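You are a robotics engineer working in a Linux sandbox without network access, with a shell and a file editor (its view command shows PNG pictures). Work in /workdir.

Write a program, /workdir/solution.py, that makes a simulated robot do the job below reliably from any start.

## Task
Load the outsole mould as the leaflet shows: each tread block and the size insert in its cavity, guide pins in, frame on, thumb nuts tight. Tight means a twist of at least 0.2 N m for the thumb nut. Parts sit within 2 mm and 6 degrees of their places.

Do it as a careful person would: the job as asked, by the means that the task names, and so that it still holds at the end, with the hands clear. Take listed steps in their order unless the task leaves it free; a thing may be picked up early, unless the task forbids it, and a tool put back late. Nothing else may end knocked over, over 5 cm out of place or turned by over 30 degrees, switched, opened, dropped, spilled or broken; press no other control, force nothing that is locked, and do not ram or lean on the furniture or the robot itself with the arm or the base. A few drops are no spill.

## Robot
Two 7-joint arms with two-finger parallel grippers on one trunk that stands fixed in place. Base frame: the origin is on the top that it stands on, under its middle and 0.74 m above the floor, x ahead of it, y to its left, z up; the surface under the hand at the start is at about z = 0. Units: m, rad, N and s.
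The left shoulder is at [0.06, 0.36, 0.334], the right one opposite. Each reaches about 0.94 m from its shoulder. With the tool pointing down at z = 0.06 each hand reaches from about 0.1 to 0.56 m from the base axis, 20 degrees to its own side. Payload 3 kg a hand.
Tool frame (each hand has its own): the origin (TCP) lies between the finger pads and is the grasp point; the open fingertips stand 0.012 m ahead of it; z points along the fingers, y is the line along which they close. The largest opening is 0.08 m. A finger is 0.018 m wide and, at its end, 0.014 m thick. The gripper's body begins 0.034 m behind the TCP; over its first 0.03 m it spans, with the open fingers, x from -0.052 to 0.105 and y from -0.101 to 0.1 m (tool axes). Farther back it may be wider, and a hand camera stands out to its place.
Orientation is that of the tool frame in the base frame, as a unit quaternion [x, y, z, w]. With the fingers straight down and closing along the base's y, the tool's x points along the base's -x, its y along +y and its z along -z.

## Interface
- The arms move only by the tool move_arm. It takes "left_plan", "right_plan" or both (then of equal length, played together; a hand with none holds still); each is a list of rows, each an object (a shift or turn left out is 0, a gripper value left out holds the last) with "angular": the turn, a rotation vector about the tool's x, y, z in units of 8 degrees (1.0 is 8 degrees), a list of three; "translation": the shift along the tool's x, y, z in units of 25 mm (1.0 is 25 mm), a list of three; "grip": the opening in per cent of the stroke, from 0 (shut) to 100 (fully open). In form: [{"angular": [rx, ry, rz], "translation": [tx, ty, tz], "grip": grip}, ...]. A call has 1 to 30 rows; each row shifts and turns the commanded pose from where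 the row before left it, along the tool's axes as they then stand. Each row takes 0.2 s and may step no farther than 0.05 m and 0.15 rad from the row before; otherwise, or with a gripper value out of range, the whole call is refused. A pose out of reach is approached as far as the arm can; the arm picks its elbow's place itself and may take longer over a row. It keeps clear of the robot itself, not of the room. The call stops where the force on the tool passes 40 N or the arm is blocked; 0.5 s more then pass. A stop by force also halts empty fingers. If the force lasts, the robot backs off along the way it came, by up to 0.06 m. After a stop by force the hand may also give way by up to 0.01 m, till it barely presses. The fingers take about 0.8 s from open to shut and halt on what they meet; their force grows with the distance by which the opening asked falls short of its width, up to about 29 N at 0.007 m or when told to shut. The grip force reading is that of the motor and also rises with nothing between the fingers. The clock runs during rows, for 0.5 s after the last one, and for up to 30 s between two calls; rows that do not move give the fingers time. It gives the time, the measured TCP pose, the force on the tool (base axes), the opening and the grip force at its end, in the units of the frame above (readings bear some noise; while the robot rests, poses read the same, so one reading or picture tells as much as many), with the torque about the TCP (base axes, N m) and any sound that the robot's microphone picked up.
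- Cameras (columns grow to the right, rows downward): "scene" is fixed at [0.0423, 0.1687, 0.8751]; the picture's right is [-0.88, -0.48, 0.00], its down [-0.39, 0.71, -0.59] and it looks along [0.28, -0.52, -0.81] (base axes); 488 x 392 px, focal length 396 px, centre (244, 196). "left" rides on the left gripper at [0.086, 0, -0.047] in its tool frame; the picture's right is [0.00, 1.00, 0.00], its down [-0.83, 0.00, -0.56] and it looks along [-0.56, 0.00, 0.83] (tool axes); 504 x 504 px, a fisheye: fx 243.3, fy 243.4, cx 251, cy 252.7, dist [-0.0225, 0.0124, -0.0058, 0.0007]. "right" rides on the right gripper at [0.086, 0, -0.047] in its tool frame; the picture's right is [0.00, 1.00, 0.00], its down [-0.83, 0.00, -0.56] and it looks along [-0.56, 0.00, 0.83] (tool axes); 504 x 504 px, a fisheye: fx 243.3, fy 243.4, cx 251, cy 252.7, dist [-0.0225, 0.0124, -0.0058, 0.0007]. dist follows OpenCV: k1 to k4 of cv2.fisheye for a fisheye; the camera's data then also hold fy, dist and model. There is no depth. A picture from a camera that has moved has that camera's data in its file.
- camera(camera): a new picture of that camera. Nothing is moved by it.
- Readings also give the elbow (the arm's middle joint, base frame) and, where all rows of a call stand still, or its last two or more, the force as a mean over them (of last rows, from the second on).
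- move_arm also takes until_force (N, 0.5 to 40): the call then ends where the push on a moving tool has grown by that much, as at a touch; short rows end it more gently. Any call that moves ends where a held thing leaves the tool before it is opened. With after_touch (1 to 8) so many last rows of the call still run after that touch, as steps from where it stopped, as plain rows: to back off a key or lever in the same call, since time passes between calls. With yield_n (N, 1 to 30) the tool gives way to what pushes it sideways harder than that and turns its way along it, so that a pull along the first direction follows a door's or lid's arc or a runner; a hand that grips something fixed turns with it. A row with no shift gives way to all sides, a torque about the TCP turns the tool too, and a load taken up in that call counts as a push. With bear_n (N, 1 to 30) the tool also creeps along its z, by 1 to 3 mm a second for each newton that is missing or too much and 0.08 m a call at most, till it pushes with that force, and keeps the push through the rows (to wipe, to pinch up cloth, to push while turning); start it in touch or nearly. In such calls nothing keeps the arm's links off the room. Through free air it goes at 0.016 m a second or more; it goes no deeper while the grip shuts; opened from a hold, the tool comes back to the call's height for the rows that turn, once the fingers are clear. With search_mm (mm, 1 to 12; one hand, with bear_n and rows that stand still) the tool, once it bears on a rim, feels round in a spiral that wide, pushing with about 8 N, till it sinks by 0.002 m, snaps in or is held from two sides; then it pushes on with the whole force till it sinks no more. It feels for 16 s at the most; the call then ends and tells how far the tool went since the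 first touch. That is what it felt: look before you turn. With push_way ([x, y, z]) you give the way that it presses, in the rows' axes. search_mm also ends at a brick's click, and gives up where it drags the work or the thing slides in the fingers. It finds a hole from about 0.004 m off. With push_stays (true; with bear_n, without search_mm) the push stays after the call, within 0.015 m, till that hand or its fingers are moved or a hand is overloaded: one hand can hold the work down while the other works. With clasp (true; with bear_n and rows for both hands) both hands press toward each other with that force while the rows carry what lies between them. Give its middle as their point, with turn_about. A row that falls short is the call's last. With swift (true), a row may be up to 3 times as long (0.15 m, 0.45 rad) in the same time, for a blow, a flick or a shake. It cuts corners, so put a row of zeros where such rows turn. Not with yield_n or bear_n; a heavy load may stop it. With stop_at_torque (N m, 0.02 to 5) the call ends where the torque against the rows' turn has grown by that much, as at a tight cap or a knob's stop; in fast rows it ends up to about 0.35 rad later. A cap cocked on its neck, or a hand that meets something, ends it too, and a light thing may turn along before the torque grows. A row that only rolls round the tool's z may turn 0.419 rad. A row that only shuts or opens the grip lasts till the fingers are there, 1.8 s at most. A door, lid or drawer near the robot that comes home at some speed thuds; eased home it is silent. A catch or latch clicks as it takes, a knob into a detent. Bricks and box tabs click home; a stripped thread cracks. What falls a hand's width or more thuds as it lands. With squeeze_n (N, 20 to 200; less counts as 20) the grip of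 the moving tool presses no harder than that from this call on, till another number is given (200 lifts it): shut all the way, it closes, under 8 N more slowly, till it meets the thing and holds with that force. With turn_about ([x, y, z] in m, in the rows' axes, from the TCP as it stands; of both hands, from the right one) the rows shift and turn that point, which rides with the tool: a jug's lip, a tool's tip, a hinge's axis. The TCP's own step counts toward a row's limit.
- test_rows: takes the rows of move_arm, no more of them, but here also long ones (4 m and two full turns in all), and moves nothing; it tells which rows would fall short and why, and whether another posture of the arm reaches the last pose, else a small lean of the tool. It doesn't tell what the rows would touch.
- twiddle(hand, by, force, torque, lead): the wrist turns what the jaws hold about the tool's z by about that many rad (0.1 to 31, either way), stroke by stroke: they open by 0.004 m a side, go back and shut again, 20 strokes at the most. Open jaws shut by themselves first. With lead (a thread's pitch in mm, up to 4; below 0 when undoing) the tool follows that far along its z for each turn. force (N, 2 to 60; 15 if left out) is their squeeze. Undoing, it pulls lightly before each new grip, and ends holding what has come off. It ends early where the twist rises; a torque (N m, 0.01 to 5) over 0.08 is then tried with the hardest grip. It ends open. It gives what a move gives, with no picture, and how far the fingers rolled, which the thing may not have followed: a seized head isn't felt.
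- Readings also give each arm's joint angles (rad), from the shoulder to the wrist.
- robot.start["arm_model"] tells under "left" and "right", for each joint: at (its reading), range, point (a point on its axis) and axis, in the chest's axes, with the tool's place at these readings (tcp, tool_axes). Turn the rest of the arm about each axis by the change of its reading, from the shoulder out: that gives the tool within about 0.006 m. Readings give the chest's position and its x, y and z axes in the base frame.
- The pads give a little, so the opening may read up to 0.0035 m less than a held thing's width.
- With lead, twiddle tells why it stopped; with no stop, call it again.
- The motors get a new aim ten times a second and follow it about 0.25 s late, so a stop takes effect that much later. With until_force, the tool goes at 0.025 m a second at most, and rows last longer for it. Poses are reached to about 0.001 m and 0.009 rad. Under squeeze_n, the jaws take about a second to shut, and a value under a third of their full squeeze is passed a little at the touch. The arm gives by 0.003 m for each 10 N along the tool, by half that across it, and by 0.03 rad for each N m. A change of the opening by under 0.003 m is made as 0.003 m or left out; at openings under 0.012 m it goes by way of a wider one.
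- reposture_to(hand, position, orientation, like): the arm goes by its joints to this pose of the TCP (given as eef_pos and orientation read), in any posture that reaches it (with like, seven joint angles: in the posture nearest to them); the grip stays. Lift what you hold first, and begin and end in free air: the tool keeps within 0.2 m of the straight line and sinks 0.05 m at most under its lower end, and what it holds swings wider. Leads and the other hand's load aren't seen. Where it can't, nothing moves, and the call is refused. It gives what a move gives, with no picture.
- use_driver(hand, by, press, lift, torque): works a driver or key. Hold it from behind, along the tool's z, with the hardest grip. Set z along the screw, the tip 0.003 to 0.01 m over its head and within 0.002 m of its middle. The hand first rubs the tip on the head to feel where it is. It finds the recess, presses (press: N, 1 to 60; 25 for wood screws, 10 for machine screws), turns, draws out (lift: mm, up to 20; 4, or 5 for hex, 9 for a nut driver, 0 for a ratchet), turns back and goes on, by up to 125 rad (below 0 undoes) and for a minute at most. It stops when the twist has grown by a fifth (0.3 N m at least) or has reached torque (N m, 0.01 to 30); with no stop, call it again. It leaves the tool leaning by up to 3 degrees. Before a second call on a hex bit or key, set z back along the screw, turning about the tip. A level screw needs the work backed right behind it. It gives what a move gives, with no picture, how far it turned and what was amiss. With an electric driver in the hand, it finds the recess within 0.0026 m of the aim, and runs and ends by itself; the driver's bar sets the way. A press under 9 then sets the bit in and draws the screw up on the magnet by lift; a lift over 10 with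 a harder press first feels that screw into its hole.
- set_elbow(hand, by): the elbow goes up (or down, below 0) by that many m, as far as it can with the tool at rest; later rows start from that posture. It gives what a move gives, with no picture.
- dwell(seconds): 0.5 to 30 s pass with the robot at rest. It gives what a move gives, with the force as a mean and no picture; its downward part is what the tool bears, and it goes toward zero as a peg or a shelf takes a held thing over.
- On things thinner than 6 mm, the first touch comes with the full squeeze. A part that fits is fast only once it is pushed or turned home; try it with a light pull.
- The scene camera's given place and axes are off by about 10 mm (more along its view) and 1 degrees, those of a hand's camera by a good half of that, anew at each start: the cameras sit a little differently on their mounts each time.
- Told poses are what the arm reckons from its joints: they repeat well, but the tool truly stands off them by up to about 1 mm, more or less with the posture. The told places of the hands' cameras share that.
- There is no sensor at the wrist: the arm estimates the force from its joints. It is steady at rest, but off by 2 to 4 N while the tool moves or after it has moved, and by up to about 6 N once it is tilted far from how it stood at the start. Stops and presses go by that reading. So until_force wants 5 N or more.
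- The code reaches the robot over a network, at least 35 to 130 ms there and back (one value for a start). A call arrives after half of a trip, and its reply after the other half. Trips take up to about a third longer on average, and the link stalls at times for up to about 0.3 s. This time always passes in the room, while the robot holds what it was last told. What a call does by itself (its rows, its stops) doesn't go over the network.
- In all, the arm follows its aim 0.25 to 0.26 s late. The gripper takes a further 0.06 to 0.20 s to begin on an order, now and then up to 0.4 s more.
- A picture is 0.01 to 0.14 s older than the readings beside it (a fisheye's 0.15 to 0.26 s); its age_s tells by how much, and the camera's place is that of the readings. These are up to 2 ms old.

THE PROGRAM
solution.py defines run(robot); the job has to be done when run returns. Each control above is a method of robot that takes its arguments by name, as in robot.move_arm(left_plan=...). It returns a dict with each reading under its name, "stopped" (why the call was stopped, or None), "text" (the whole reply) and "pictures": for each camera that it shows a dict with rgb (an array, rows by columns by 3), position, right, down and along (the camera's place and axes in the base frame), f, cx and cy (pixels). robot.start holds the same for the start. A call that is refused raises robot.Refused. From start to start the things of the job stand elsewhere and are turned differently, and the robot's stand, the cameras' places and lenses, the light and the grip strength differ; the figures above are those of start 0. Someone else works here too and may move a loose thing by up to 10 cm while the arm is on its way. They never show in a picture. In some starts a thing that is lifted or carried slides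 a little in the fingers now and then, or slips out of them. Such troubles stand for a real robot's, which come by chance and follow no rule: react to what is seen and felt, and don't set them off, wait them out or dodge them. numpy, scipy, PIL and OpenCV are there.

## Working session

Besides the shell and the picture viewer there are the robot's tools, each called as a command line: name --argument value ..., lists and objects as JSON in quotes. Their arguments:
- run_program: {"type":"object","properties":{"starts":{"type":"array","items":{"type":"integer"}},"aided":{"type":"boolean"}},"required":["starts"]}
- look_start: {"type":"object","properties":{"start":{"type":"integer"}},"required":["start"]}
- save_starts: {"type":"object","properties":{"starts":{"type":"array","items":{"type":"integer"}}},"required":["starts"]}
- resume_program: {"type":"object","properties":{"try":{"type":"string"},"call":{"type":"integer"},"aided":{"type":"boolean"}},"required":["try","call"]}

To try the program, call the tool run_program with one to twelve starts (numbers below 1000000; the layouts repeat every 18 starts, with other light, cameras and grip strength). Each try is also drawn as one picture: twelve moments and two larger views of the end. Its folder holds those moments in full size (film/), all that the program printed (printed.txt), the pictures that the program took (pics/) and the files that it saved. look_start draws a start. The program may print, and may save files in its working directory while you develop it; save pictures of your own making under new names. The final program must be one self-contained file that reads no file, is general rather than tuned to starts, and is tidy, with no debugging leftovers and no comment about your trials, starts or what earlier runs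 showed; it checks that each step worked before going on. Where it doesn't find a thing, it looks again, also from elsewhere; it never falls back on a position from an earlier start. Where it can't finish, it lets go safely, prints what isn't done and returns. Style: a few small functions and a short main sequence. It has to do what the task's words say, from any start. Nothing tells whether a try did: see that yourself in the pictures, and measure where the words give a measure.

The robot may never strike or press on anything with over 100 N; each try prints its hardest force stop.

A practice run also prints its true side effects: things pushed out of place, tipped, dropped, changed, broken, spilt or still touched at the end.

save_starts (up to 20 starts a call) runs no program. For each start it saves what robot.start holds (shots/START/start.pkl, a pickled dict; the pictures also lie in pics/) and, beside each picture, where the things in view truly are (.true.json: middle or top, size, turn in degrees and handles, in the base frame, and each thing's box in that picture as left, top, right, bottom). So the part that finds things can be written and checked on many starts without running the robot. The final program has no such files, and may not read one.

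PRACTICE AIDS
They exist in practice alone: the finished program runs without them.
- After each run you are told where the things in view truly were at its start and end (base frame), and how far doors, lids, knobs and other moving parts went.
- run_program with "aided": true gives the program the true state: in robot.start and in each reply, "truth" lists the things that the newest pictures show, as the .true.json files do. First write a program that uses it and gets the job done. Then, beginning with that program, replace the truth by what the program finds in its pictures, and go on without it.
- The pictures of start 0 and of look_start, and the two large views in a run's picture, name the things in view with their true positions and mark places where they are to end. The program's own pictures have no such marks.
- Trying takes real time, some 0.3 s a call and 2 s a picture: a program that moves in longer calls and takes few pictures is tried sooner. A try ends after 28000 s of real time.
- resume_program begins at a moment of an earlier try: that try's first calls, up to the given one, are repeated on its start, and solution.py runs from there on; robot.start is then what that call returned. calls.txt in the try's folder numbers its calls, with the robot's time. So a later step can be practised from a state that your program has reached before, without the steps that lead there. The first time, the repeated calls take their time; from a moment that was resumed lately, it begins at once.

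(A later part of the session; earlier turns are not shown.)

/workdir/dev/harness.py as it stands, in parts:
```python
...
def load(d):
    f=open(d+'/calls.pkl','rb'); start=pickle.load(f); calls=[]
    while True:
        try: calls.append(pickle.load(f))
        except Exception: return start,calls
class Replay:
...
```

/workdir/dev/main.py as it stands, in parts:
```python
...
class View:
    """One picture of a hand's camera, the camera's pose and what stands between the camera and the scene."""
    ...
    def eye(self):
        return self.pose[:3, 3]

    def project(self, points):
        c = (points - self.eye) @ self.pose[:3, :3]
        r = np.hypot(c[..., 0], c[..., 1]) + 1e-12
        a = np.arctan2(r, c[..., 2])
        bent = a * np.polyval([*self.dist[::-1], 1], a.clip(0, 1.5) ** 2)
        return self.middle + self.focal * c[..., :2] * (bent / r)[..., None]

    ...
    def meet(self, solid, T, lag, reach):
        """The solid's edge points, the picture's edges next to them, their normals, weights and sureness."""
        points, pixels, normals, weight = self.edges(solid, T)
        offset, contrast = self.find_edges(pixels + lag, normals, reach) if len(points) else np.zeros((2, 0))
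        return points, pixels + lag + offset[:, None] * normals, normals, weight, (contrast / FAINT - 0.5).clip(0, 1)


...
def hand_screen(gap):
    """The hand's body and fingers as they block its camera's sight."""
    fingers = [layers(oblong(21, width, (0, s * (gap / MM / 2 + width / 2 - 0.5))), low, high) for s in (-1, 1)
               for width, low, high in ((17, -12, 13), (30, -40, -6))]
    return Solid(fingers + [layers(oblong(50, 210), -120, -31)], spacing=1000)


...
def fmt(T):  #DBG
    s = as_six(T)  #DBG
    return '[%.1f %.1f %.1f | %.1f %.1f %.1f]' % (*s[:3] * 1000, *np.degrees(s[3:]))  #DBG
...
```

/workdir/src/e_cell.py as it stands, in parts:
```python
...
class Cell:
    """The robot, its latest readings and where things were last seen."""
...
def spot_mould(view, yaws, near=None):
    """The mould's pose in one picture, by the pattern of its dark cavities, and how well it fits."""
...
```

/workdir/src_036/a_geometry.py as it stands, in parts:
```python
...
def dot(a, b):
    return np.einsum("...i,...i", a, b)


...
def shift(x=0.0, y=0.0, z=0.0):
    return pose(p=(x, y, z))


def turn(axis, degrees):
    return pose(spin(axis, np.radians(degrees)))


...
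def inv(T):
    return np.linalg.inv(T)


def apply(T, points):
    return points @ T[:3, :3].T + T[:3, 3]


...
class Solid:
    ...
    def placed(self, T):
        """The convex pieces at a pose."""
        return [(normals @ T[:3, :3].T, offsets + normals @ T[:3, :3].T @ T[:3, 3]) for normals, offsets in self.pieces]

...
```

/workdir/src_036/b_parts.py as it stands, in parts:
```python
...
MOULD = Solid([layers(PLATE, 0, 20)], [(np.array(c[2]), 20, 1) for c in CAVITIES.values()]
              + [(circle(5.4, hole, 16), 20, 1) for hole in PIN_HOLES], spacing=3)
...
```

View /workdir/v/ends.png

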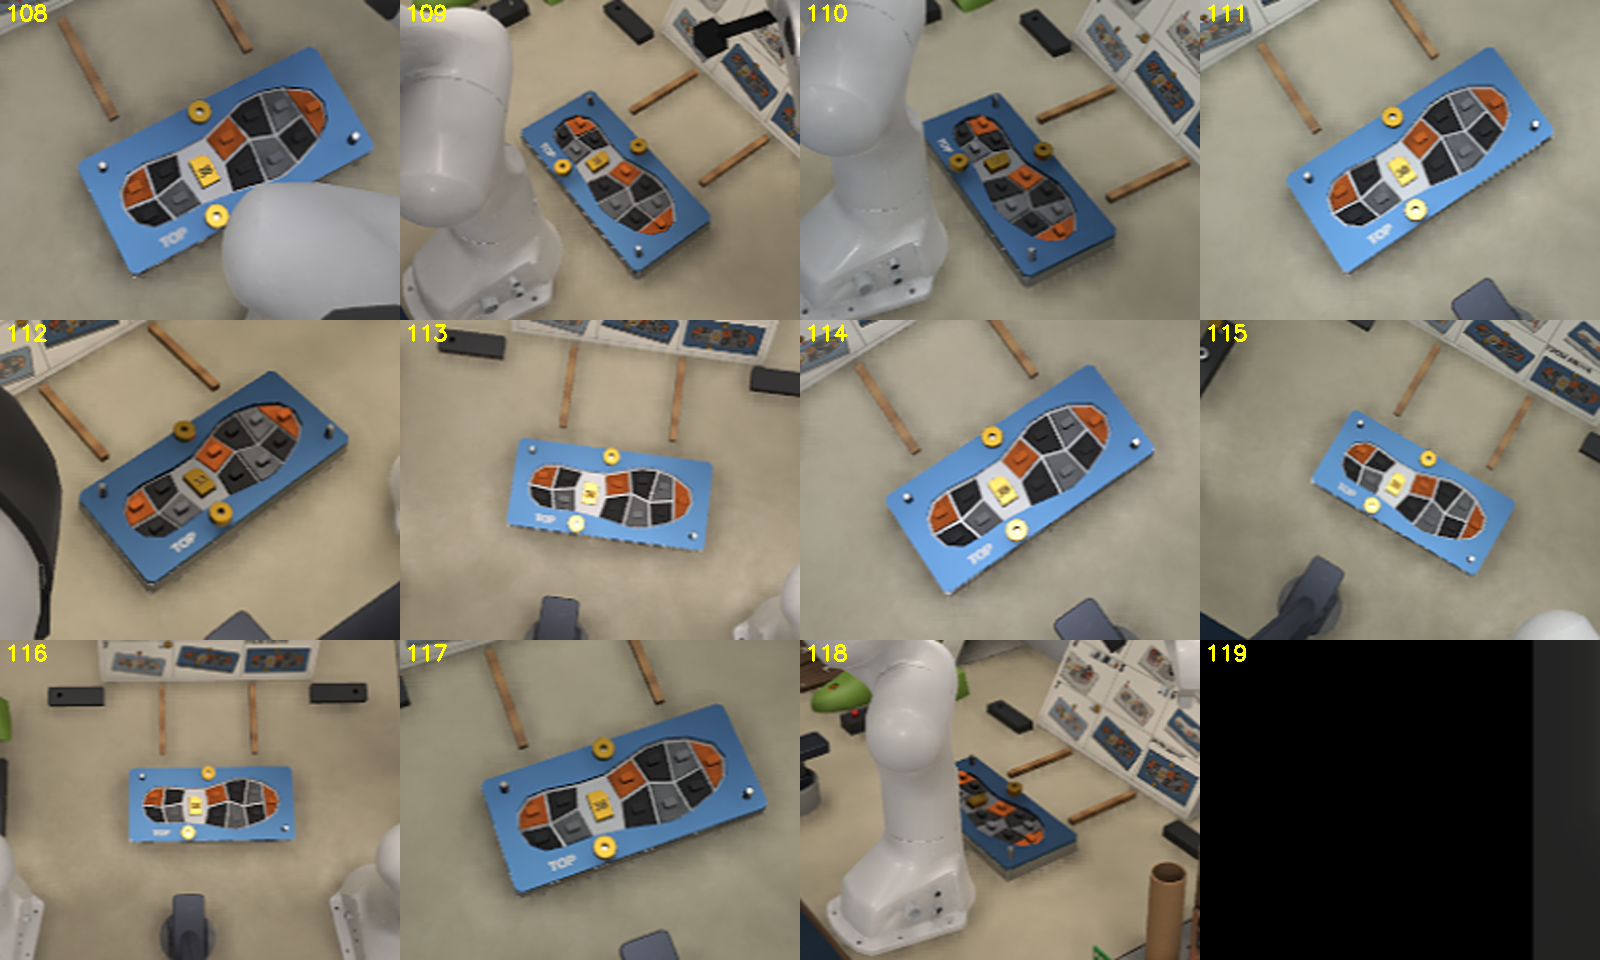

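```bash
cd /workdir; ls runs/037_start118/pics | tail -4; ls runs/037_start119/pics | tail -4; python3 - <<'E'
import glob,cv2,numpy as np
out=[]
for s in (118,119):
    d=f'/workdir/runs/037_start{s}'
    a=cv2.imread(sorted(glob.glob(d+'/pics/*.png'))[-1]); b=cv2.imread(sorted(glob.glob(d+'/film/*.png'))[-1])
    out.append(np.hstack([cv2.resize(a,(504,504)),cv2.resize(b,(627,504))]))
cv2.imwrite('/workdir/v/ends.png',np.vstack(out))
E
grep -h -B4 "tight after" runs/036_start{23,54,71}/log.txt | cut -c1-130
```

```text
643_right.json
643_right.png
657_left.json
657_left.png
688_right.json
688_right.png
702_left.json
702_left.png
   creep 15 False 0.0 [0.6 -0.2 -0.8 | 0.1 -0.1 -0.3] [-0.3 -0.8  0. ] 0.31
   creep 30 True 0.0 [0.6 -0.2 -0.8 | -0.1 -0.1 -5.3] [ 0.9 -1.3 -0.4] 0.11
   creep 15 False -1.0 [-0.1 -0.1 -0.1 | 0.1 -0.1 0.1] [ 0.2 -1.5  0.3] -0.06
   creep 15 False -1.0 [-0.1 -0.1 0.0 | 0.1 -0.1 -0.4] [ 0.8 -1.6 -0.3] 0.31
   tight after 2220
--
   creep 15 False -0.4 [0.2 0.2 -0.3 | -0.1 0.1 -0.2] [-0.6 -1.1  0.1] 0.23
   creep 30 False -1.3 [0.2 0.2 -0.3 | -0.1 -0.0 -1.0] [-0.2 -3.2  0.9] 0.52
   creep 15 False -0.4 [-0.2 0.2 -0.1 | -0.1 -0.0 0.0] [-0.7 -0.6  0.8] 0.15
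   creep 30 True -1.3 [-0.2 0.2 -0.1 | -0.1 -0.0 -1.2] [-0.3 -0.3  1.7] 0.33
   tight after 2265
--
   creep 60 False 0.0 [4.3 -0.2 -0.4 | -0.1 -0.1 -0.5] [-0.8 -6.4 -0.4] 0.56
   creep 75 False 1.1 [6.3 -0.8 -1.1 | -0.4 -0.0 -1.0] [-0.5 -8.8  0.4] 0.47
   creep 15 False -1.4 [3.5 1.4 -0.6 | -0.1 0.1 0.0] [-4.7 -0.4 -1.4] 0.0
   creep 15 False -1.4 [3.6 1.5 -0.5 | 0.0 0.2 0.0] [-2.3 -2.5  0.3] -0.19
   tight after 2265
--
   creep 15 False 0.0 [9.1 -2.6 -4.0 | -0.4 -0.2 -0.1] [-4.3 -2.6  1. ] 0.27
   creep 30 False 0.8 [8.7 -4.6 -4.2 | -0.3 -0.0 -0.2] [-1.5  0.5 -0.6] 0.37
   creep 15 False -1.1 [9.8 -2.5 -5.9 | -0.2 0.2 0.6] [-1.7  0.4  0.7] 0.1
   creep 15 False -0.8 [10.1 -2.6 -5.6 | -0.2 0.1 0.3] [-2.4  0.8  1. ] 0.14
   tight after 2220
--
   creep 15 False -0.3 [0.2 1.6 0.0 | -0.2 0.2 -0.5] [ 4.6  0.5 -0.3] -0.06
   creep 30 True -1.7 [0.5 1.0 -0.0 | -0.8 0.1 -2.9] [ 2.8 -1.3  0.6] 0.05
   creep 15 False -0.3 [-0.1 1.3 0.1 | -0.4 -0.0 -0.9] [3.3 2.4 2.5] -0.05
   creep 30 True -1.7 [0.7 0.7 0.1 | -0.7 0.0 -2.7] [ 1.1 -0.4  0.6] -0.27
   tight after 2250
--
   creep 45 False 0.3 [7.2 -7.1 -2.2 | -0.6 0.0 -0.7] [ 0.4 -5.8  0.3] 0.58
   creep 15 False 1.2 [10.0 -4.5 -3.3 | -0.5 -0.2 -0.5] [-3.7  1.9 -0.5] 0.48
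   creep 15 True 0.3 [9.0 -5.8 -3.0 | -5.0 0.1 -12.0] [1.1 3.1 1.5] 0.1
   creep 15 True 0.3 [-1.2 -3.2 0.6 | -4.4 0.1 -11.1] [ 0.8 -0.8 -0.1] 0.14
   tight after 2250
```

View /workdir/v/ends.png

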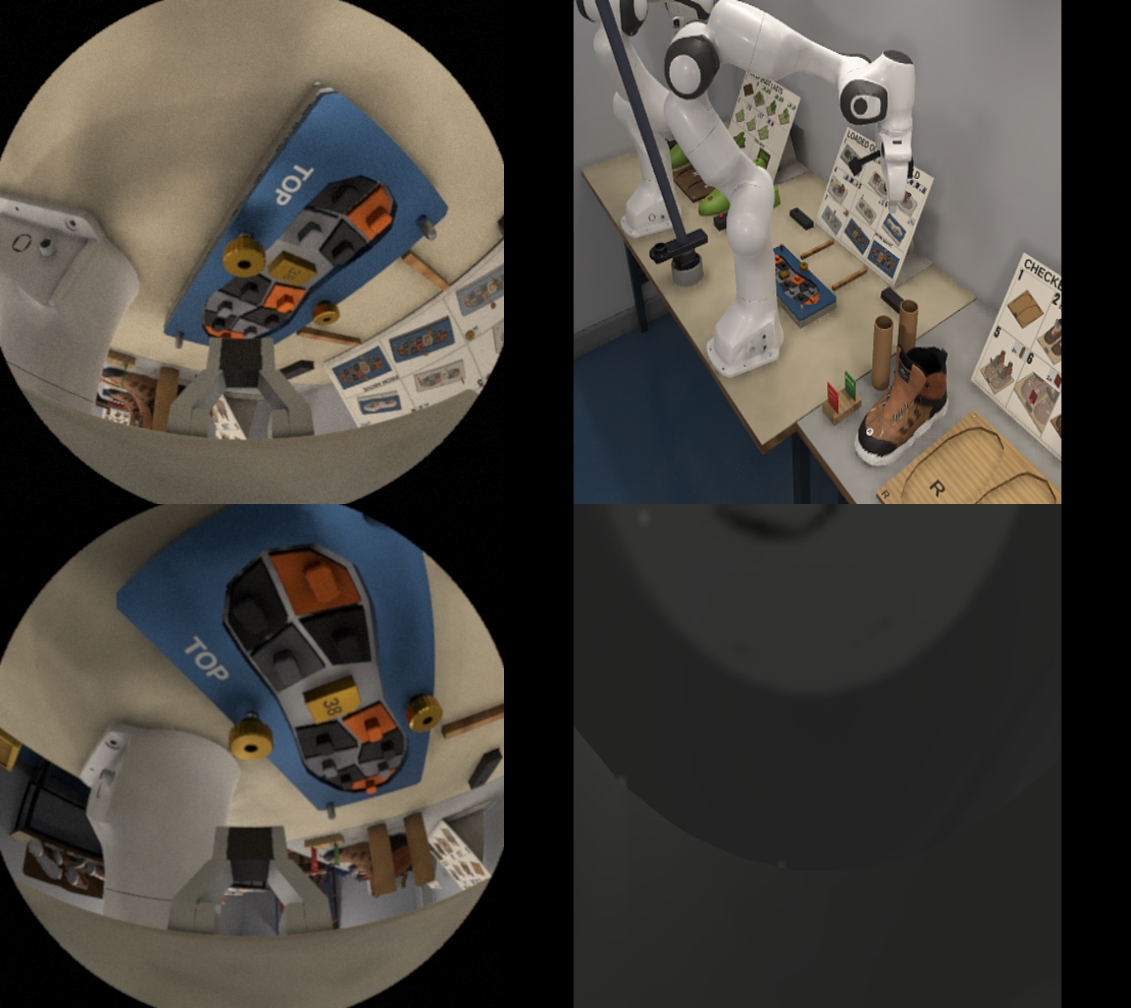

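```bash
cd /workdir; python3 - <<'E'
import glob,re,os
rows=[]
for f in sorted(glob.glob('runs/03[1-6]_start*/log.txt')):
    ev=[]
    for l in open(f):
        if l.startswith('   creep'):
            p=l.split(); ev.append((int(p[1]),p[2]=='True',float(p[3]),float(p[-1])))
        if l.startswith('   tight'):
            # final series
            k=[i for i,e in enumerate(ev) if e[1] or abs(e[2])>.7]
            last=ev[max(k[-3]-1,0):]
            rows.append((max(e[3] for e in last),sum(e[1] for e in last),max(e[2] for e in last),f[5:16],l.split()[-1],' '.join(f"{e[0]}{'S' if e[1] else ''}:{e[2]:.1f}:{e[3]:.2f}" for e in last[-7:])))
            ev=[]
print(len(rows))
for r in sorted(rows)[:22]: print(*r)
print(sorted(int(r[4]) for r in rows))
E
```

```text
Traceback (most recent call last):
  File "<stdin>", line 11, in <module>
IndexError: list index out of range
```

```bash
cd /workdir; cat > dev/torq.py <<'E'
import glob,re,os,sys
rows=[]
for f in sorted(glob.glob(f'/workdir/runs/{sys.argv[1]}_start*/log.txt')):
    ev=[]
    for l in open(f):
        if l.startswith('   creep'):
            p=l.split(); ev.append((int(p[1]),p[2]=='True',float(p[3]),float(p[-1])))
        if l.startswith('   tight'):
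            last=ev[-8:]
            rows.append((max(e[3] for e in last),sum(e[1] for e in last),max(e[2] for e in last),f[14:25],l.split()[-1],' '.join(f"{e[0]}{'S' if e[1] else ''}:{e[2]:.1f}:{e[3]:.2f}" for e in last[-7:])))
            ev=[]
print(len(rows))
for r in sorted(rows)[:20]: print(*r)
print(sorted(int(r[4]) for r in rows))
E
python3 dev/torq.py "03[1-6]"
```

```text
50
0.03 3 0.0 036_start63 2205 135:0.0:-0.12 150:0.0:-0.15 165:0.0:0.03 180:0.0:-0.04 15S:0.0:0.01 15S:0.0:-0.14 15S:-0.7:-0.44
0.1 1 0.0 033_start21 2205 135:0.0:0.10 150:0.0:-0.07 165:0.0:-0.08 180:0.0:0.00 15:-1.1:-0.11 15:-0.8:0.09 15S:0.0:-0.42
0.12 0 1.6 036_start61 2235 165:0.0:-0.21 180:0.0:-0.11 15:0.0:0.07 30:0.6:0.12 45:1.6:-0.03 15:-0.8:-0.17 15:-0.8:-0.14
0.16 3 0.0 036_start58 2205 135:0.0:0.10 150:0.0:0.14 165:0.0:-0.07 180:0.0:0.11 15S:-0.4:0.16 15S:0.0:0.01 15S:-0.3:-0.04
0.18 3 0.0 036_start68 2355 15S:-0.4:-0.07 15S:0.0:0.18 15S:-0.4:-0.08
0.21 3 0.0 036_start26 2205 135:0.0:0.19 150:0.0:0.07 165:0.0:-0.03 180:0.0:0.21 15S:0.0:-0.18 15S:-1.4:0.08 15S:-1.4:-0.01
0.22 1 1.9 033_start19 2265 15:0.2:-0.06 30:0.6:0.13 45:1.9:-0.17 15:-0.6:-0.20 30:-1.3:0.22 15:-0.6:-0.15 30S:-1.7:-0.20
0.22 3 0.0 033_start24 2250 180:0.0:0.00 15:0.0:0.11 30S:0.0:0.18 15:-0.3:0.12 30S:-1.6:0.04 15:-0.3:0.16 30S:-1.6:0.22
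0.23 1 0.0 033_start24 2220 150:0.0:0.00 165:0.0:0.10 180:0.0:0.05 15:0.0:0.23 30S:0.0:-0.07 15:-0.7:0.05 15:-0.7:-0.17
0.23 2 0.0 033_start21 2235 30:0.0:0.06 45:0.0:-0.01 60:0.0:0.23 75S:0.0:0.07 15:-0.8:0.13 15:0.0:0.15 30S:-1.5:-0.04
0.23 3 0.0 033_start33 2250 180:0.0:0.01 15:0.0:0.23 30S:0.0:-0.05 15:-0.4:0.02 30S:-1.5:0.00 15:-0.4:0.04 30S:-1.5:-0.03
0.24 3 0.0 032_start45 2205 135:0.0:0.02 150:0.0:-0.13 165:0.0:0.02 180:0.0:-0.05 15S:0.0:0.03 15S:0.0:0.24 15S:-0.8:-0.02
0.24 3 0.0 032_start49 2205 135:0.0:-0.02 150:0.0:0.12 165:0.0:0.04 180:0.0:0.10 15S:0.0:-0.04 15S:-0.7:-0.19 15S:-1.3:0.24
0.26 1 0.0 033_start56 2250 45:0.0:0.06 15:0.0:0.09 30:0.0:0.09 45S:0.0:0.26 15:-0.7:0.11 15:-0.7:0.04 15:-0.7:0.00
0.26 3 0.0 032_start43 2250 180:0.0:-0.12 15:0.0:0.26 30S:0.0:0.09 15:-0.3:-0.01 30S:-1.6:-0.21 15:-0.2:-0.10 30S:-1.6:-0.26
0.26 4 1.3 036_start68 2265 15:0.0:0.02 30:0.0:-0.05 45S:0.0:0.03 15S:0.6:-0.02 15:1.3:0.26 15S:-0.4:-0.28 15S:0.0:0.05
0.27 3 0.0 033_start70 2250 180:0.0:0.18 15:0.0:0.27 30S:0.0:-0.07 15:-0.7:0.05 30S:-1.8:0.24 15:-0.7:0.03 30S:-1.8:0.10
0.3 3 0.0 036_start71 2250 135:0.0:0.07 15:0.0:0.30 30S:0.0:-0.23 15:-0.3:-0.06 30S:-1.7:0.05 15:-0.3:-0.05 30S:-1.7:-0.27
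0.31 0 1.2 036_start40 2220 150:0.0:0.03 165:0.0:0.08 180:0.0:0.07 15:0.0:-0.10 30:-1.6:-0.20 15:0.8:0.21 15:1.2:0.31
0.31 1 0.0 036_start23 2220 150:0.0:0.21 165:0.0:0.02 180:0.0:0.03 15:0.0:0.31 30S:0.0:0.11 15:-1.0:-0.06 15:-1.0:0.31
[2205, 2205, 2205, 2205, 2205, 2205, 2205, 2205, 2220, 2220, 2220, 2220, 2220, 2220, 2220, 2235, 2235, 2235, 2235, 2235, 2235, 2235, 2235, 2235, 2250, 2250, 2250, 2250, 2250, 2250, 2250, 2250, 2250, 2250, 2250, 2250, 2250, 2265, 2265, 2265, 2265, 2265, 2265, 2265, 2265, 2265, 2310, 2355, 2400, 2460]
```

```bash
cd /workdir; grep -n "stroke\|tight\|direct.*nut\|pull" runs/036_start54/log.txt | cut -c1-120 | tail -34; sed -n '/^def turning/,/^def direct_plan/p' src/g_handling.py
```

```text
211:   stroke 24.6 [1.1 -0.6 0.3 | -0.1 0.2 0.2] [-1.4 -7.6  1.1] 0.09
212:   stroke 24.6 [1.4 -0.9 -0.1 | -0.1 0.2 0.2] [-0.4 -3.6 -0.3] 0.04
213:   stroke 24.6 [1.1 -1.2 -0.9 | -0.0 0.2 -0.0] [-1.1 -2.5 -0.3] 0.18
214:   stroke 24.6 [1.2 -1.2 -0.5 | -0.0 0.1 0.1] [-2.  -5.5 -0.9] 0.11
215:   stroke 24.6 [1.1 -1.4 -0.4 | 0.0 0.1 0.3] [-4.  -1.8  0.1] 0.3
216:   stroke 24.6 [1.3 -1.6 -0.2 | -0.0 0.2 0.1] [-2.4 -4.5 -0.2] 0.03
217:   stroke 24.6 [1.7 -1.7 -0.7 | -0.1 0.1 0.1] [ 0.1 -1.7 -0.2] 0.22
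218:   stroke 24.6 [1.7 -2.0 -0.7 | -0.1 -0.0 0.1] [ 0.4 -6.   0.1] 0.18
219:   stroke 24.6 [1.8 -2.0 -0.7 | -0.1 -0.0 0.3] [-2.7 -2.6 -0.4] 0.27
220:   stroke 24.6 [2.7 -2.0 -0.5 | -0.0 0.1 0.1] [-0.9 -6.4 -2.1] 0.05
221:   stroke 24.6 [2.1 -2.3 -1.4 | -0.1 0.1 -0.0] [-1.   0.6 -0.6] 0.05
222:   stroke 24.6 [2.7 -2.2 -1.1 | -0.0 0.1 0.1] [ 0.8 -3.8 -1.3] 0.14
223:   stroke 24.6 [2.4 -2.5 -1.1 | -0.1 -0.0 0.1] [-2.9 -8.7 -1.3] 0.07
224:   stroke 24.6 [2.3 -2.9 -0.9 | -0.1 0.1 0.1] [-4.3 -4.  -0.3] 0.17
225:   stroke 24.6 [2.7 -3.1 -0.8 | -0.1 0.2 0.1] [-1.9 -3.   0.2] 0.08
226:   stroke 24.6 [2.4 -3.3 -1.6 | -0.2 0.1 -0.1] [-4.7 -2.1  0. ] 0.06
227:   stroke 24.6 [2.8 -3.3 -1.1 | -0.1 -0.0 0.1] [-3.1 -2.4  0.8] -0.02
228:   stroke 24.6 [3.1 -3.5 -1.1 | -0.3 0.1 -0.2] [-3.5 -7.3  0. ] 0.18
229:   stroke 24.6 [3.2 -3.8 -1.8 | -0.1 0.1 0.2] [-2.2 -3.7 -0.7] 0.18
230:   stroke 24.6 [3.8 -3.7 -1.4 | -0.1 0.1 0.1] [-1.6 -6.9 -0.2] 0.14
231:   stroke 24.6 [3.9 -3.9 -2.0 | -0.1 -0.0 0.2] [-4.3 -3.3 -1.3] 0.37
232:   stroke 24.3 [4.2 -4.0 -2.6 | -0.1 0.2 0.1] [-0.7 -4.8 -0.8] 0.08
233:   stroke 24.6 [3.8 -4.4 -2.2 | -0.1 0.1 0.1] [-0.6 -4.8 -0.8] 0.09
234:   stroke 24.6 [3.8 -4.8 -1.6 | 0.0 -0.1 0.0] [-3.1 -4.5  0.2] 0.03
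235:   stroke 24.6 [4.1 -4.8 -1.9 | 0.0 -0.1 0.0] [-3.3 -3.7 -1.4] 0.12
236:   stroke 24.3 [4.1 -5.0 -2.5 | 0.1 0.1 0.0] [-4.1 -3.8 -1.1] 0.03
237:   stroke 24.6 [4.6 -5.3 -2.2 | -0.0 -0.0 -0.1] [-4.2 -4.9 -0.1] 0.16
238:   stroke 24.6 [4.5 -5.4 -2.4 | 0.0 -0.0 0.1] [-3.3 -1.8  0.3] 0.24
239:   stroke 24.3 [4.6 -5.4 -2.7 | 0.0 -0.0 0.1] [-3.9 -3.7  1.3] 0.19
240:   stroke 24.3 [4.7 -5.7 -2.7 | -0.1 -0.0 -0.0] [-2.5 -5.5  0.3] 0.17
241:   stroke 24.3 [5.3 -5.6 -2.9 | -0.0 0.2 -0.0] [ 0.4 -3.3  1.1] 0.18
242:   stroke 24.3 [5.2 -5.8 -2.9 | -0.1 0.2 -0.0] [-0.9 -6.  -0.8] 0.18
243:   stroke 24.3 [5.5 -6.1 -3.2 | -0.1 0.2 -0.0] [-1.4  1.2  1.5] 0.24
272:   tight after 2220
def turning(cell, arm, part, hold):
    """The best way for an arm to hold a nut on its stud with room to turn it to and fro."""
    poses = [cell.mould @ part.place @ turn(Z, -yaw) for yaw in range(0, 720, 15)]
    free = 2 * [cell.clearance(at @ hold.tool, hold.width + SPREAD, part) > 0.5 * MM
                and np.isfinite(arm.posture_for([at @ hold.tool])[0]) for at in poses[:24]]
    best = Reach()
    for steps in (12, 9, 6, 3):
        for first in range(0, 24, 1 + steps // 6):
            if all(free[first:first + steps + 1]) and 4 / steps < best.cost:
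                near = shift(z=LIFT) @ poses[first] @ hold.tool
                stroke = [at @ hold.tool for at in poses[first:first + steps:2] + [poses[first + steps]]]
                cost, q = arm.posture_for([near @ shift(z=-0.05), near] + stroke)
                best = cheapest(best, Reach(cost + 4 / steps, poses[first], near @ shift(z=-0.05), q, 15 * steps))
    return best


def finishes(cell, part):
    """The arms and holds that can set a part in its place, cheapest first: cost, arm, hold, reach."""
    ways, goals = [], alike(part, cell.mould @ part.place)
    for hold, arm in itertools.product(holds(part), cell.arms):
        if hold.cost < min([way[0] for way in ways], default=np.inf) + (0 if part in cell.nuts else 1):
            end = turning(cell, arm, part, hold) if part in cell.nuts else reach(cell, arm, part, hold, goals)
            ways.append((hold.cost + end.cost, arm, hold, end))
    return sorted((way for way in ways if np.isfinite(way[0])), key=lambda way: way[0])


def direct_plan(cell, part, start, ways, limit):
```

```bash
cd /workdir; cat src/i_frame.py; grep -h "does not go over\|passed its limit\|falls short\|does not go in$" runs/03[2-6]_start*/log.txt | grep -v "size insert: it does not" | cut -c1-100 | sed 's/row [0-9]*/row/' | sort | uniq -c | sort -rn | head -20
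```

```text
# ---------------------------------------------------------------- the frame, carried with both hands

END_RAILS = np.array([(-141.7, 0.1, 1.5), (141.5, 4.5, 1.5)]) * MM
RAIL_WIDTH, RAIL_GAP, CARRY_HEIGHT, FRAME_DROP = 27 * MM, 37 * MM, 62 * MM, 13.5 * MM
FRAME_SLIDES = [shift(x * MM, y * MM) for x, y in ((35, 0), (-35, 0), (0, 25), (0, -25))]


def move_both(cell, targets, step=0.02, **stops):
    """Move both tools straight to their targets, in step with each other."""
    count, plans = max(len(rows_between(arm.aim, T, step)) for arm, T in zip(cell.arms, targets)), {}
    for arm, T in zip(cell.arms, targets):
        plans[f"{arm.name}_plan"], arm.aim = rows_between(arm.aim, T, step, count), T
    return cell.call("move_arm", **plans, **stops)


def grip_both(cell, gap):
    for arm in cell.arms:
        arm.load = None
    cell.call("move_arm", **{f"{arm.name}_plan": [{"grip": 100 * gap / STROKE}] for arm in cell.arms})


def carry(cell, T, **options):
    """Move the held frame to a pose."""
    return move_both(cell, [T @ inv(arm.load.pose) for arm in cell.arms], **options)


def frame_way(start, goal):
    """The frame's poses from where it is lifted to above its place."""
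    first, last = level(start, max(CARRY_HEIGHT, start[2, 3] + 0.02)), level(goal, CARRY_HEIGHT)
    six = as_six(inv(first) @ last)
    count = 2 + int(max(abs(six[5]) / 0.2, np.linalg.norm(six[:3]) / 0.05))
    return [first @ nudge(six * share) for share in np.linspace(0, 1, count)]


def rail_holds(rail):
    """The ways to grip the frame by one of its end rails."""
    return [Hold(hand_pose(rail + 9 * MM * np.sin(np.radians(tilt)) * Z, yaw, tilt) @ shift(z=-0.012),
                 RAIL_WIDTH, tilt / 80) for yaw in (90, 270) for tilt in (0, 15, 27, 34, 42)]


def frame_plan(cell, start):
    """For each arm, its hold on its end of the frame and its posture above that end, if the frame can be carried."""
    goal = cell.mould @ cell.frame.place
    way = [shift(z=0.07) @ start, start, *frame_way(start, goal), shift(z=0.01) @ goal]
    free = [[hold for hold in rail_holds(rail) if cell.clearance(start @ hold.tool, RAIL_GAP, cell.frame) > 0]
            for rail in END_RAILS]
    best = (np.inf,)
    for left, right in itertools.product(*free):
        if left.cost + right.cost < best[0]:
            cost, path = cell.arms[0].postures_for([T @ left.tool for T in way])
            if path is not None:
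                other_cost, other_path = cell.arms[1].postures_for([T @ right.tool for T in way], path)
                if other_path is not None:
                    cost += other_cost + left.cost + right.cost
                    best = cheapest(best, (cost, (left, right), (path[0], other_path[0])))
    print('   frame plan', best[0], [(round(heading(h.tool)), round(slant(h.tool @ DOWN))) for h in best[1]] if len(best) > 1 else None)  #DBG
    return best[1:]


def see_frame(frame, arm, start):
    """The frame's exact pose as an arm's camera shows it, where it is expected."""
    T, share = fit(FRAME, start, [arm.look()], (3, 3, 0.5, 0.3, 0.3, 1))
    print(f'   frame {share:.2f}', fmt(inv(start) @ T))  #DBG
    frame.lose()
    if share < 0.5 or apart(T, start)[0] > 0.006:
        raise Trouble("it is not where it was seen")
    return T


def slide_plan(cell, start):
    """A plan that slides the frame by one end to where both hands can take it: arm, hold, both reaches."""
    frame = cell.frame
    others = np.vstack([apply(part.pose, part.solid.points) for part in cell.parts
                        if part is not frame and part.pose is not None])
    ways = pickups(cell, frame, start, [(hold, np.eye(4)) for rail in END_RAILS for hold in rail_holds(rail)])
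    for goal in (start @ by for by in FRAME_SLIDES):
        if piece_gaps(FRAME_BULK.placed(goal), as_balls(others)).min() > -2 * MM and frame_plan(cell, goal):
            for _, arm, hold, begin in ways:
                end = reach(cell, arm, frame, hold, [goal])
                if np.isfinite(end.cost + arm.posture_for([begin.hover, start @ hold.tool, goal @ hold.tool])[0]):
                    return arm, hold, begin, end
    return ()


def slide_frame(cell, arm, hold, begin, end):
    frame = cell.frame
    cell.use(arm)
    arm.approach(begin.posture)
    grasp(frame, arm, hold, see_frame(frame, arm, begin.at))
    arm.hover = end.hover
    arm.move(end.at @ inv(begin.at) @ arm.aim, step=0.005)
    arm.grip(RAIL_GAP)
    frame.lose(apply(end.at, FRAME.centre))


def take_frame(cell, holds, postures):
    """Grip the frame by both its ends; gives the pose from which it is taken."""
    frame, start = cell.frame, cell.frame.pose
    cell.use(cell.arms[0])
    for arm, q in zip(cell.arms, postures):
        arm.approach(q)
    grip_both(cell, RAIL_GAP)
    grips = [see_frame(frame, arm, start) @ hold.tool for arm, hold in zip(cell.arms, holds)]
    move_both(cell, [shift(z=LIFT) @ T for T in grips])
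    if all(arm.feel(T, step=0.004) < 2.5 * MM for arm, T in zip(cell.arms, grips)):
        grip_both(cell, 0)
    print('   gaps', [arm.gap for arm in cell.arms], [arm.reading('force') for arm in cell.arms])  #DBG
    if any(abs(arm.gap - RAIL_WIDTH) > 4 * MM for arm in cell.arms):
        grip_both(cell, RAIL_GAP)
        raise Trouble("it is not between the fingers")
    for arm, hold in zip(cell.arms, holds):
        arm.load = Load(frame, hold, inv(hold.tool))
    return start


def load_frame(cell, plan):
    """Carry the frame over the guide pins and let it down on them; puts it back if it does not go on."""
    frame, goal = cell.frame, cell.mould @ cell.frame.place
    start = take_frame(cell, *plan)
    way = frame_way(start, goal)
    for T in way + [shift(z=0.034) @ goal]:
        carry(cell, T)
    carry(cell, shift(z=FRAME_DROP) @ goal, step=0.0015, until_force=TOUCH)
    heights = [(arm.tool @ arm.load.pose)[2, 3] - goal[2, 3] for arm in cell.arms]
    print('   down', np.multiply(heights, 1000), [fmt(inv(goal) @ arm.tool @ arm.load.pose) for arm in cell.arms], [arm.reading('force') for arm in cell.arms])  #DBG
    if max(heights) > FRAME_DROP + 6 * MM:
        for T in way[::-1] + [shift(z=8 * MM) @ start]:
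            carry(cell, T)
        carry(cell, start, step=0.002, until_force=TOUCH)
        grip_both(cell, RAIL_GAP)
        frame.pose = start
        raise Trouble("it does not go over the pins")
    carry(cell, goal @ shift(*END_RAILS[1] * X + FRAME_DROP * Z) @ turn(Y, -2) @ shift(*-END_RAILS[1] * X),
          step=0.0015, until_force=TOUCH)
    tools = [goal @ arm.load.hold.tool for arm in cell.arms]
    for arm in cell.arms:
        arm.grip(RAIL_WIDTH + 6 * MM)
    frame.lose(goal[:3, 3])
    tops = apply(goal, END_RAILS * (X + Y) + frame.top * Z)
    for _ in range(3):
        heights = [height_over(arm, T, top) for arm, T, top in zip(cell.arms, tools, tops)]
        print('   heights', np.multiply(heights, 1000), truth_of(frame, goal))  #DBG
        if max(np.abs(heights)) < 2 * MM:
            frame.pose, frame.done = goal, True
            return
    raise Trouble("it does not lie flat on the mould")
     21 size insert: the right arm falls short
     20 near breast block: stopped in row (right hand): the force on the tool passed its limit at 40 N (th
      6 near thumb nut: the left arm falls short
      2 near waist block: it does not go in
      2 near breast block: stopped in row (right hand): the force on the tool passed its limit at 41 N (th
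      2 far breast block: it does not go in
      1 toe block: it does not go in
      1 near heel block: it does not go in
      1 near breast block: the left arm falls short
      1 near breast block: stopped in row (right hand): the force on the tool passed its limit at 59 N (th
      1 near breast block: stopped in row (right hand): the force on the tool passed its limit at 53 N (th
      1 near breast block: stopped in row (right hand): the force on the tool passed its limit at 51 N (th
      1 near breast block: stopped in row (right hand): the force on the tool passed its limit at 46 N (th
      1 near breast block: stopped in row (right hand): the force on the tool passed its limit at 45 N (th
      1 near breast block: stopped in row (right hand): the force on the tool passed its limit at 44 N (th
      1 near breast block: stopped in row (right hand): the force on the tool passed its limit at 43 N (th
      1 near breast block: stopped in row (right hand): the force on the tool passed its limit at 42 N (th
      1 near ball block: the left arm falls short
      1 frame: it does not go over the pins
      1 far front block: it does not go in
```

```bash
cd /workdir/dev; cat > fs.py <<'E'
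import harness,glob,sys,numpy as np
for d in sorted(glob.glob(f'/workdir/runs/{sys.argv[1]}_start*')):
    st,calls=harness.load(d)
    for i,(n,k,o) in enumerate(calls):
        if isinstance(o,dict) and o.get('stopped') and 'limit' in o['stopped']:
            h=[x for x in ('left','right') if x+'_plan' in k]; a=h[0] if h else k.get('hand')
            print(d[-7:],i+1,h,{x:y for x,y in k.items() if 'plan' not in x},len(k.get(a+'_plan',[])),(np.array(o[a+'_eef_pos'])*1000).round(),'gap',round(o[a+'_finger_gap']*1000),o['stopped'][11:85])
E
python3 fs.py 036
```

```text
start23 398 ['right'] {'until_force': 11} 8 [ 246. -190.   43.] gap 0 row 8 (right hand): the force on the tool passed its limit at 40 N (the re
start26 219 ['right'] {'until_force': 11} 9 [224. -59.  46.] gap 7 row 9 (right hand): the force on the tool passed its limit at 40 N (the re
start26 278 ['right'] {'until_force': 11} 9 [ 226. -134.   46.] gap 0 row 9 (right hand): the force on the tool passed its limit at 40 N (the re
start26 362 ['left'] {'until_force': 11} 9 [245.  92.  41.] gap 0 row 8 (left hand): the force on the tool passed its limit at 40 N (the rea
start40 359 ['right'] {'until_force': 11} 7 [ 313. -400.   15.] gap 20 row 7 (right hand): the force on the tool passed its limit at 40 N (the re
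start40 412 ['right'] {'until_force': 11} 8 [ 248. -291.   43.] gap 0 row 8 (right hand): the force on the tool passed its limit at 40 N (the re
start61 203 ['right'] {'until_force': 11} 9 [271. -98.  46.] gap 0 row 9 (right hand): the force on the tool passed its limit at 40 N (the re
start63 365 ['right'] {'until_force': 11} 8 [ 246. -192.   43.] gap 0 row 8 (right hand): the force on the tool passed its limit at 40 N (the re
start63 579 ['right'] {'until_force': 11} 9 [190.  -5.  58.] gap 0 row 9 (right hand): the force on the tool passed its limit at 40 N (the re
start67 388 ['right'] {'until_force': 11} 9 [ 247. -192.   43.] gap 1 row 8 (right hand): the force on the tool passed its limit at 40 N (the re
start67 598 ['right'] {'until_force': 11} 8 [189.  -5.  58.] gap 0 row 8 (right hand): the force on the tool passed its limit at 40 N (the re
start71 177 ['left'] {} 1 [363. -49.  26.] gap 9 row 1 (left hand): the force on the tool passed its limit at 40 N (the rea
```

```bash
cd /workdir/dev; cat > o1.py <<'E'
from at import *
run='033_start29'
st,calls=harness.load('/workdir/runs/'+run)
cell=Cell(harness.Replay('/workdir/runs/'+run))
def view(n,mount=np.eye(4)):
    name,pic=list(calls[n-1][2]['pictures'].items())[0]; arm=cell.arms[name=='right']
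    v=View(pic,mount); v.tool=v.told@inv(arm.lens); v.screens=hand_screen(.08).placed(v.tool); return v
M=shift(.245,-.35)@turn(Z,-90)
for n in (5,7,10,12,14):
    v=view(n); T,s=spot_mould(v,range(0,360,4)); print(n,round(s,2),fmt(inv(M)@T),(v.rgb.min(-1)>245).mean().round(2))
    T,s=spot_mould(v,[-90],M[:3,3]); print('  ',round(s,2),fmt(inv(M)@T))
    p,found,nn,w,sure=v.meet(MOULD,T,0,1.5); px=v.project(apply(T,p)); miss=dot(found-px,nn); print('   sure',np.average(sure,weights=w).round(2),'absmiss',np.percentile(abs(miss[sure>.5]),[25,50,75]).round(2))
for k in ('left','right','scene'): print(k,np.percentile(st['pictures'][k]['rgb'],[25,50,75,90]))
E
python3 o1.py; sed -n '/^class Solid/,/^def /p' ../src/a_geometry.py ../src/b_parts.py | head -70; grep -n "^MOULD\|^FITTINGS\|^STAND\|^FRAME" -A3 ../src/b_parts.py
```

```text
5 0.13 [-449.7 93.0 -47.7 | 0.1 0.1 -92.1] 0.6
   0.27 [-4.9 1.1 -8.3 | 0.4 0.6 -0.1]
   sure 0.45 absmiss [0.11 0.32 1.42]
7 0.18 [-376.1 -283.0 -11.6 | -0.3 -0.0 22.1] 0.48
   0.59 [10.8 5.5 -20.6 | 0.5 -0.2 0.0]
   sure 0.77 absmiss [0.12 0.29 0.61]
10 0.25 [-0.4 0.5 -25.6 | 0.1 0.3 -0.1] 0.59
   0.26 [6.0 3.4 -6.7 | -0.1 0.7 1.2]
   sure 0.46 absmiss [0.17 0.43 1.39]
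12 0.11 [-318.0 -237.1 -34.9 | -0.1 -0.0 -120.7] 0.56
   0.4 [18.2 2.3 -29.0 | -0.3 -0.5 0.0]
   sure 0.65 absmiss [0.18 0.5  0.93]
14 0.2 [-1038.0 93.3 -15.2 | -0.5 0.9 -99.2] 0.38
   0.0 [16.9 -74.1 -36.0 | 0.0 0.0 0.0]
class Solid:
    """Convex pieces (stacks of rings) and rims (outline, height, facing), in mm, with points along their edges."""

    def __init__(self, stacks, rims=(), spacing=1.5):
        self.pieces, self.boxes, edges = [], [], []
        for rings in stacks:
            onward = np.roll(rings, -1, 1)
            sides = unit(np.cross((onward - rings)[:-1], np.diff(rings, axis=0)))
            faces = np.concatenate([[0 * rings[0] - Z], sides, [0 * rings[0] + Z]])
            edges += zip(*(a.reshape(-1, 3) for a in (rings, onward, faces[:-1], faces[1:])))
            edges += zip(*(a.reshape(-1, 3) for a in (rings[:-1], rings[1:], sides, np.roll(sides, 1, 1))))
            low, high = rings.min((0, 1)) * MM, rings.max((0, 1)) * MM
            self.pieces.append((np.vstack([*sides, Z, -Z]), np.append(dot(sides, rings[:-1]) * MM, [high[2], -low[2]])))
            self.boxes.append((shift(*(low + high) / 2), (high - low) / 2))
        for outline, z, facing in rims:
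            ring = raised(outline, z)
            edges += [(a, b, facing * Z, facing * Z) for a, b in zip(ring, np.roll(ring, -1, 0))]
        samples = []
        for a, b, face, other in edges:
            count = max(1, int(np.linalg.norm(b - a) / spacing) - 1)
            samples += [((a + (b - a) * (i + 1) / (count + 1)) * MM, unit(b - a), face, other) for i in range(count)]
        self.points, self.ways, self.face, self.other = np.array(samples).transpose(1, 0, 2)
        self.bend = dot(self.face, self.other)
        self.corners = np.vstack([rings.reshape(-1, 3) for rings in stacks]) * MM
        self.centre = (self.corners.min(0) + self.corners.max(0)) / 2

    def placed(self, T):
        """The convex pieces at a pose."""
        return [(normals @ T[:3, :3].T, offsets + normals @ T[:3, :3].T @ T[:3, 3]) for normals, offsets in self.pieces]

    def lowest(self, T):
        return apply(T, self.corners)[:, 2].min()

    def edges(self, eye):
        """Points on the edges that show from an eye point, and how plainly (outline 1, crease less)."""
        sight = unit(eye - self.points)
        front, back = dot(self.face, sight) > 0, dot(self.other, sight) > 0
        rim, crease = front & (self.bend > 0.9999), front & back & (self.bend < 0.75)
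        keep = np.flatnonzero((front != back) | crease | rim)
        points, sight = self.points[keep], sight[keep]
        hidden = crosses(self.pieces, points + sight * 0.4 * MM + 1e-5 * (self.face + self.other)[keep], points + sight)
        backed = crosses(self.pieces, points - sight * 0.4 * MM + 1e-5 * (self.face + self.other)[keep], points - sight)
        weight = np.where(rim[keep] | ~(backed | crease[keep]), 1.0, 0.2)
        return points[~hidden], self.ways[keep][~hidden], weight[~hidden]


# ---------------------------------------------------------------- the parts and the workplace
# The mould's frame lies on the table under its middle: x runs from heel to toe, y away from the robot.

CAVITIES = {  # in the leaflet's order: step, colour, outline (mm)
    "size insert": (2, "brass", [(-41.4, -20.4), (-18.6, -20.4), (-18.7, 8.2), (-24.9, 14.3), (-41.4, 14.4)]),
    "far heel block": (2, "orange", [(-93.3, -2.4), (-87.8, 33.3), (-107.5, 31.5), (-122.7, 19.1), (-128.0, 1.3)]),
    "far breast block": (2, "black", [(-90.2, -2.1), (-55.2, 4.3), (-48.0, 28.7), (-84.8, 33.3)]),
    "near heel block": (2, "black", [(-122.7, -20.1), (-107.5, -32.5), (-86.0, -34.3), (-93.3, -5.4), (-128.0, -1.7)]),
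    "near breast block": (2, "grey", [(-82.8, -34.5), (-49.8, -33.5), (-55.3, 1.2), (-90.2, -5.2)]),
    "far waist block": (3, "orange", [(-4.8, -3.1), (32.2, 7.0), (24.9, 40.0), (-10.3, 28.9)]),
    "far ball block": (3, "black", [(35.3, 7.1), (61.8, -2.0), (70.2, 46.5), (45.3, 46.5), (27.7, 40.9)]),
    "near waist block": (3, "black", [(-12.1, -37.8), (25.7, -45.2), (32.2, 3.9), (-4.7, -6.2)]),
    "near ball block": (3, "grey", [(28.7, -45.7), (45.0, -47.5), (67.4, -42.8), (61.7, -5.1), (35.3, 4.0)]),
    "far front block": (4, "grey", [(64.9, -2.1), (99.6, 4.2), (96.6, 39.8), (73.2, 46.1)]),
    "near front block": (4, "black", [(70.3, -41.9), (102.4, -30.0), (99.8, 1.2), (64.7, -5.3)]),
    "toe block": (4, "orange", [(105.3, -28.1), (120.8, -16.0), (128.4, 4.2), (122.7, 23.0), (99.8, 38.0)]),
}
PLATE_TOP = 20 * MM
PIN_HOLES, STUDS = [(-130, 51), (135, -50)], [(-5, 56), (-45, -56)]
PLATE = oblong(310, 140, bevel=4)
OPENING = np.array([
    (-131, 0.1), (-124.8, -21.5), (-108.2, -35), (-85.2, -36.4), (-47.5, -35.9), (-13.3, -40.1), (46.1, -49.7),
    (68.8, -45.1), (104.3, -32), (122.8, -17.7), (130.9, 4.5), (124.8, 24.7), (98.8, 41.7), (72.3, 48.9), (45.2, 49.1),
    (-12, 31), (-46.4, 31), (-86.2, 36), (-108.5, 33.9), (-124.8, 20.7)])
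27:MOULD = Solid([layers(PLATE, 0, 20)], [(np.array(c[2]), 20, 1) for c in CAVITIES.values()]
28-              + [(circle(5.4, hole, 16), 20, 1) for hole in PIN_HOLES], spacing=3)
29:FRAME = Solid([layers(oblong(310, 140, bevel=6), 0, 8)],
30-              [(OPENING, 8, 1)] + [(circle(5.65, hole, 16), 8, 1) for hole in PIN_HOLES]
31-              + [(circle(5.05, hole, 16), 8, 1) for hole in STUDS], spacing=3)
32:FRAME_BULK = Solid([layers(np.array([b, a, (a[0], side), (b[0], side)]), 0, 8)
33-                    for a, b in zip(OPENING, np.roll(OPENING, -1, 0)) for side in [70 * np.sign(a[0] - b[0])]]
34-                   + [layers(oblong(25, 140, (x, 0)), 0, 8) for x in (-142.5, 142.5)], spacing=1000)
35-PIN_STANDS = [shift(-0.292, 0.2232, 0.004) @ turn(Z, 180), shift(0.292, 0.2232, 0.004)]
--
37:STAND = Solid([layers(oblong(110, 36, (-32, 0)), -4, 14)], spacing=3)
38:FITTINGS = Solid([layers(circle(4.5, stud, 8), 20, 37) for stud in STUDS]
39-                 + [layers(oblong(110, 36, (x, 223.2)), 0, 18) for x in (-260, 260)]
40-                 + [layers(oblong(13, 140, (x, 166)), 0, 12) for x in (-90, 90)],
41-                 [(circle(5.5, stand[:2, 3] / MM, 12), 18, 1) for stand in PIN_STANDS], spacing=3)Traceback (most recent call last):
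  File "/workdir/dev/o1.py", line 12, in <module>
    p,found,nn,w,sure=v.meet(MOULD,T,0,1.5); px=v.project(apply(T,p)); miss=dot(found-px,nn); print('   sure',np.average(sure,weights=w).round(2),'absmiss',np.percentile(abs(miss[sure>.5]),[25,50,75]).round(2))
                                                                                                              ~~~~~~~~~~^^^^^^^^^^^^^^^^
    raise ZeroDivisionError(
        "Weights sum to zero, can't be normalized")
ZeroDivisionError: Weights sum to zero, can't be normalized
```

```bash
cd /workdir/dev; cat > o2.py <<'E'
import harness,cv2,numpy as np,glob,pickle
st,calls=harness.load('/workdir/runs/033_start29')
cv2.imwrite('../v/b.png',np.hstack([cv2.resize(st['pictures'][k]['rgb'][...,::-1],(400,400)) for k in ('left','right','scene')]))
vals=[]
for f in glob.glob('/workdir/runs/03*_start*/pics')+glob.glob('/workdir/runs/02*_start*/pics'):
    for side in ('left','right'):
        ps=sorted(glob.glob(f+f'/*_{side}.png'))[1:5]
        if ps: vals.append((np.mean([np.percentile(cv2.imread(p)[100:380,100:400,1],60) for p in ps]).round(),np.mean([(cv2.imread(p)[100:380,100:400].min(-1)>245).mean() for p in ps]).round(2),f.split('/')[3],side))
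vals.sort(); print(len(vals)); print([(float(v[0]),float(v[1]),v[2][9:]) for v in vals[:6]+vals[-14:]])
E
python3 o2.py
```

```text
140
[(89.0, 0.0, '36'), (101.0, 0.0, '20'), (102.0, 0.0, '115'), (104.0, 0.0, '44'), (104.0, 0.0, '50'), (106.0, 0.0, '34'), (148.0, 0.0, '71'), (149.0, 0.0, '50'), (149.0, 0.0, '37'), (150.0, 0.0, '11'), (150.0, 0.0, '20'), (151.0, 0.0, '11'), (152.0, 0.0, '23'), (153.0, 0.0, '47'), (154.0, 0.0, '109'), (154.0, 0.0, '113'), (154.0, 0.01, '23'), (158.0, 0.0, '46'), (160.0, 0.02, '51'), (255.0, 0.59, '29')]
```

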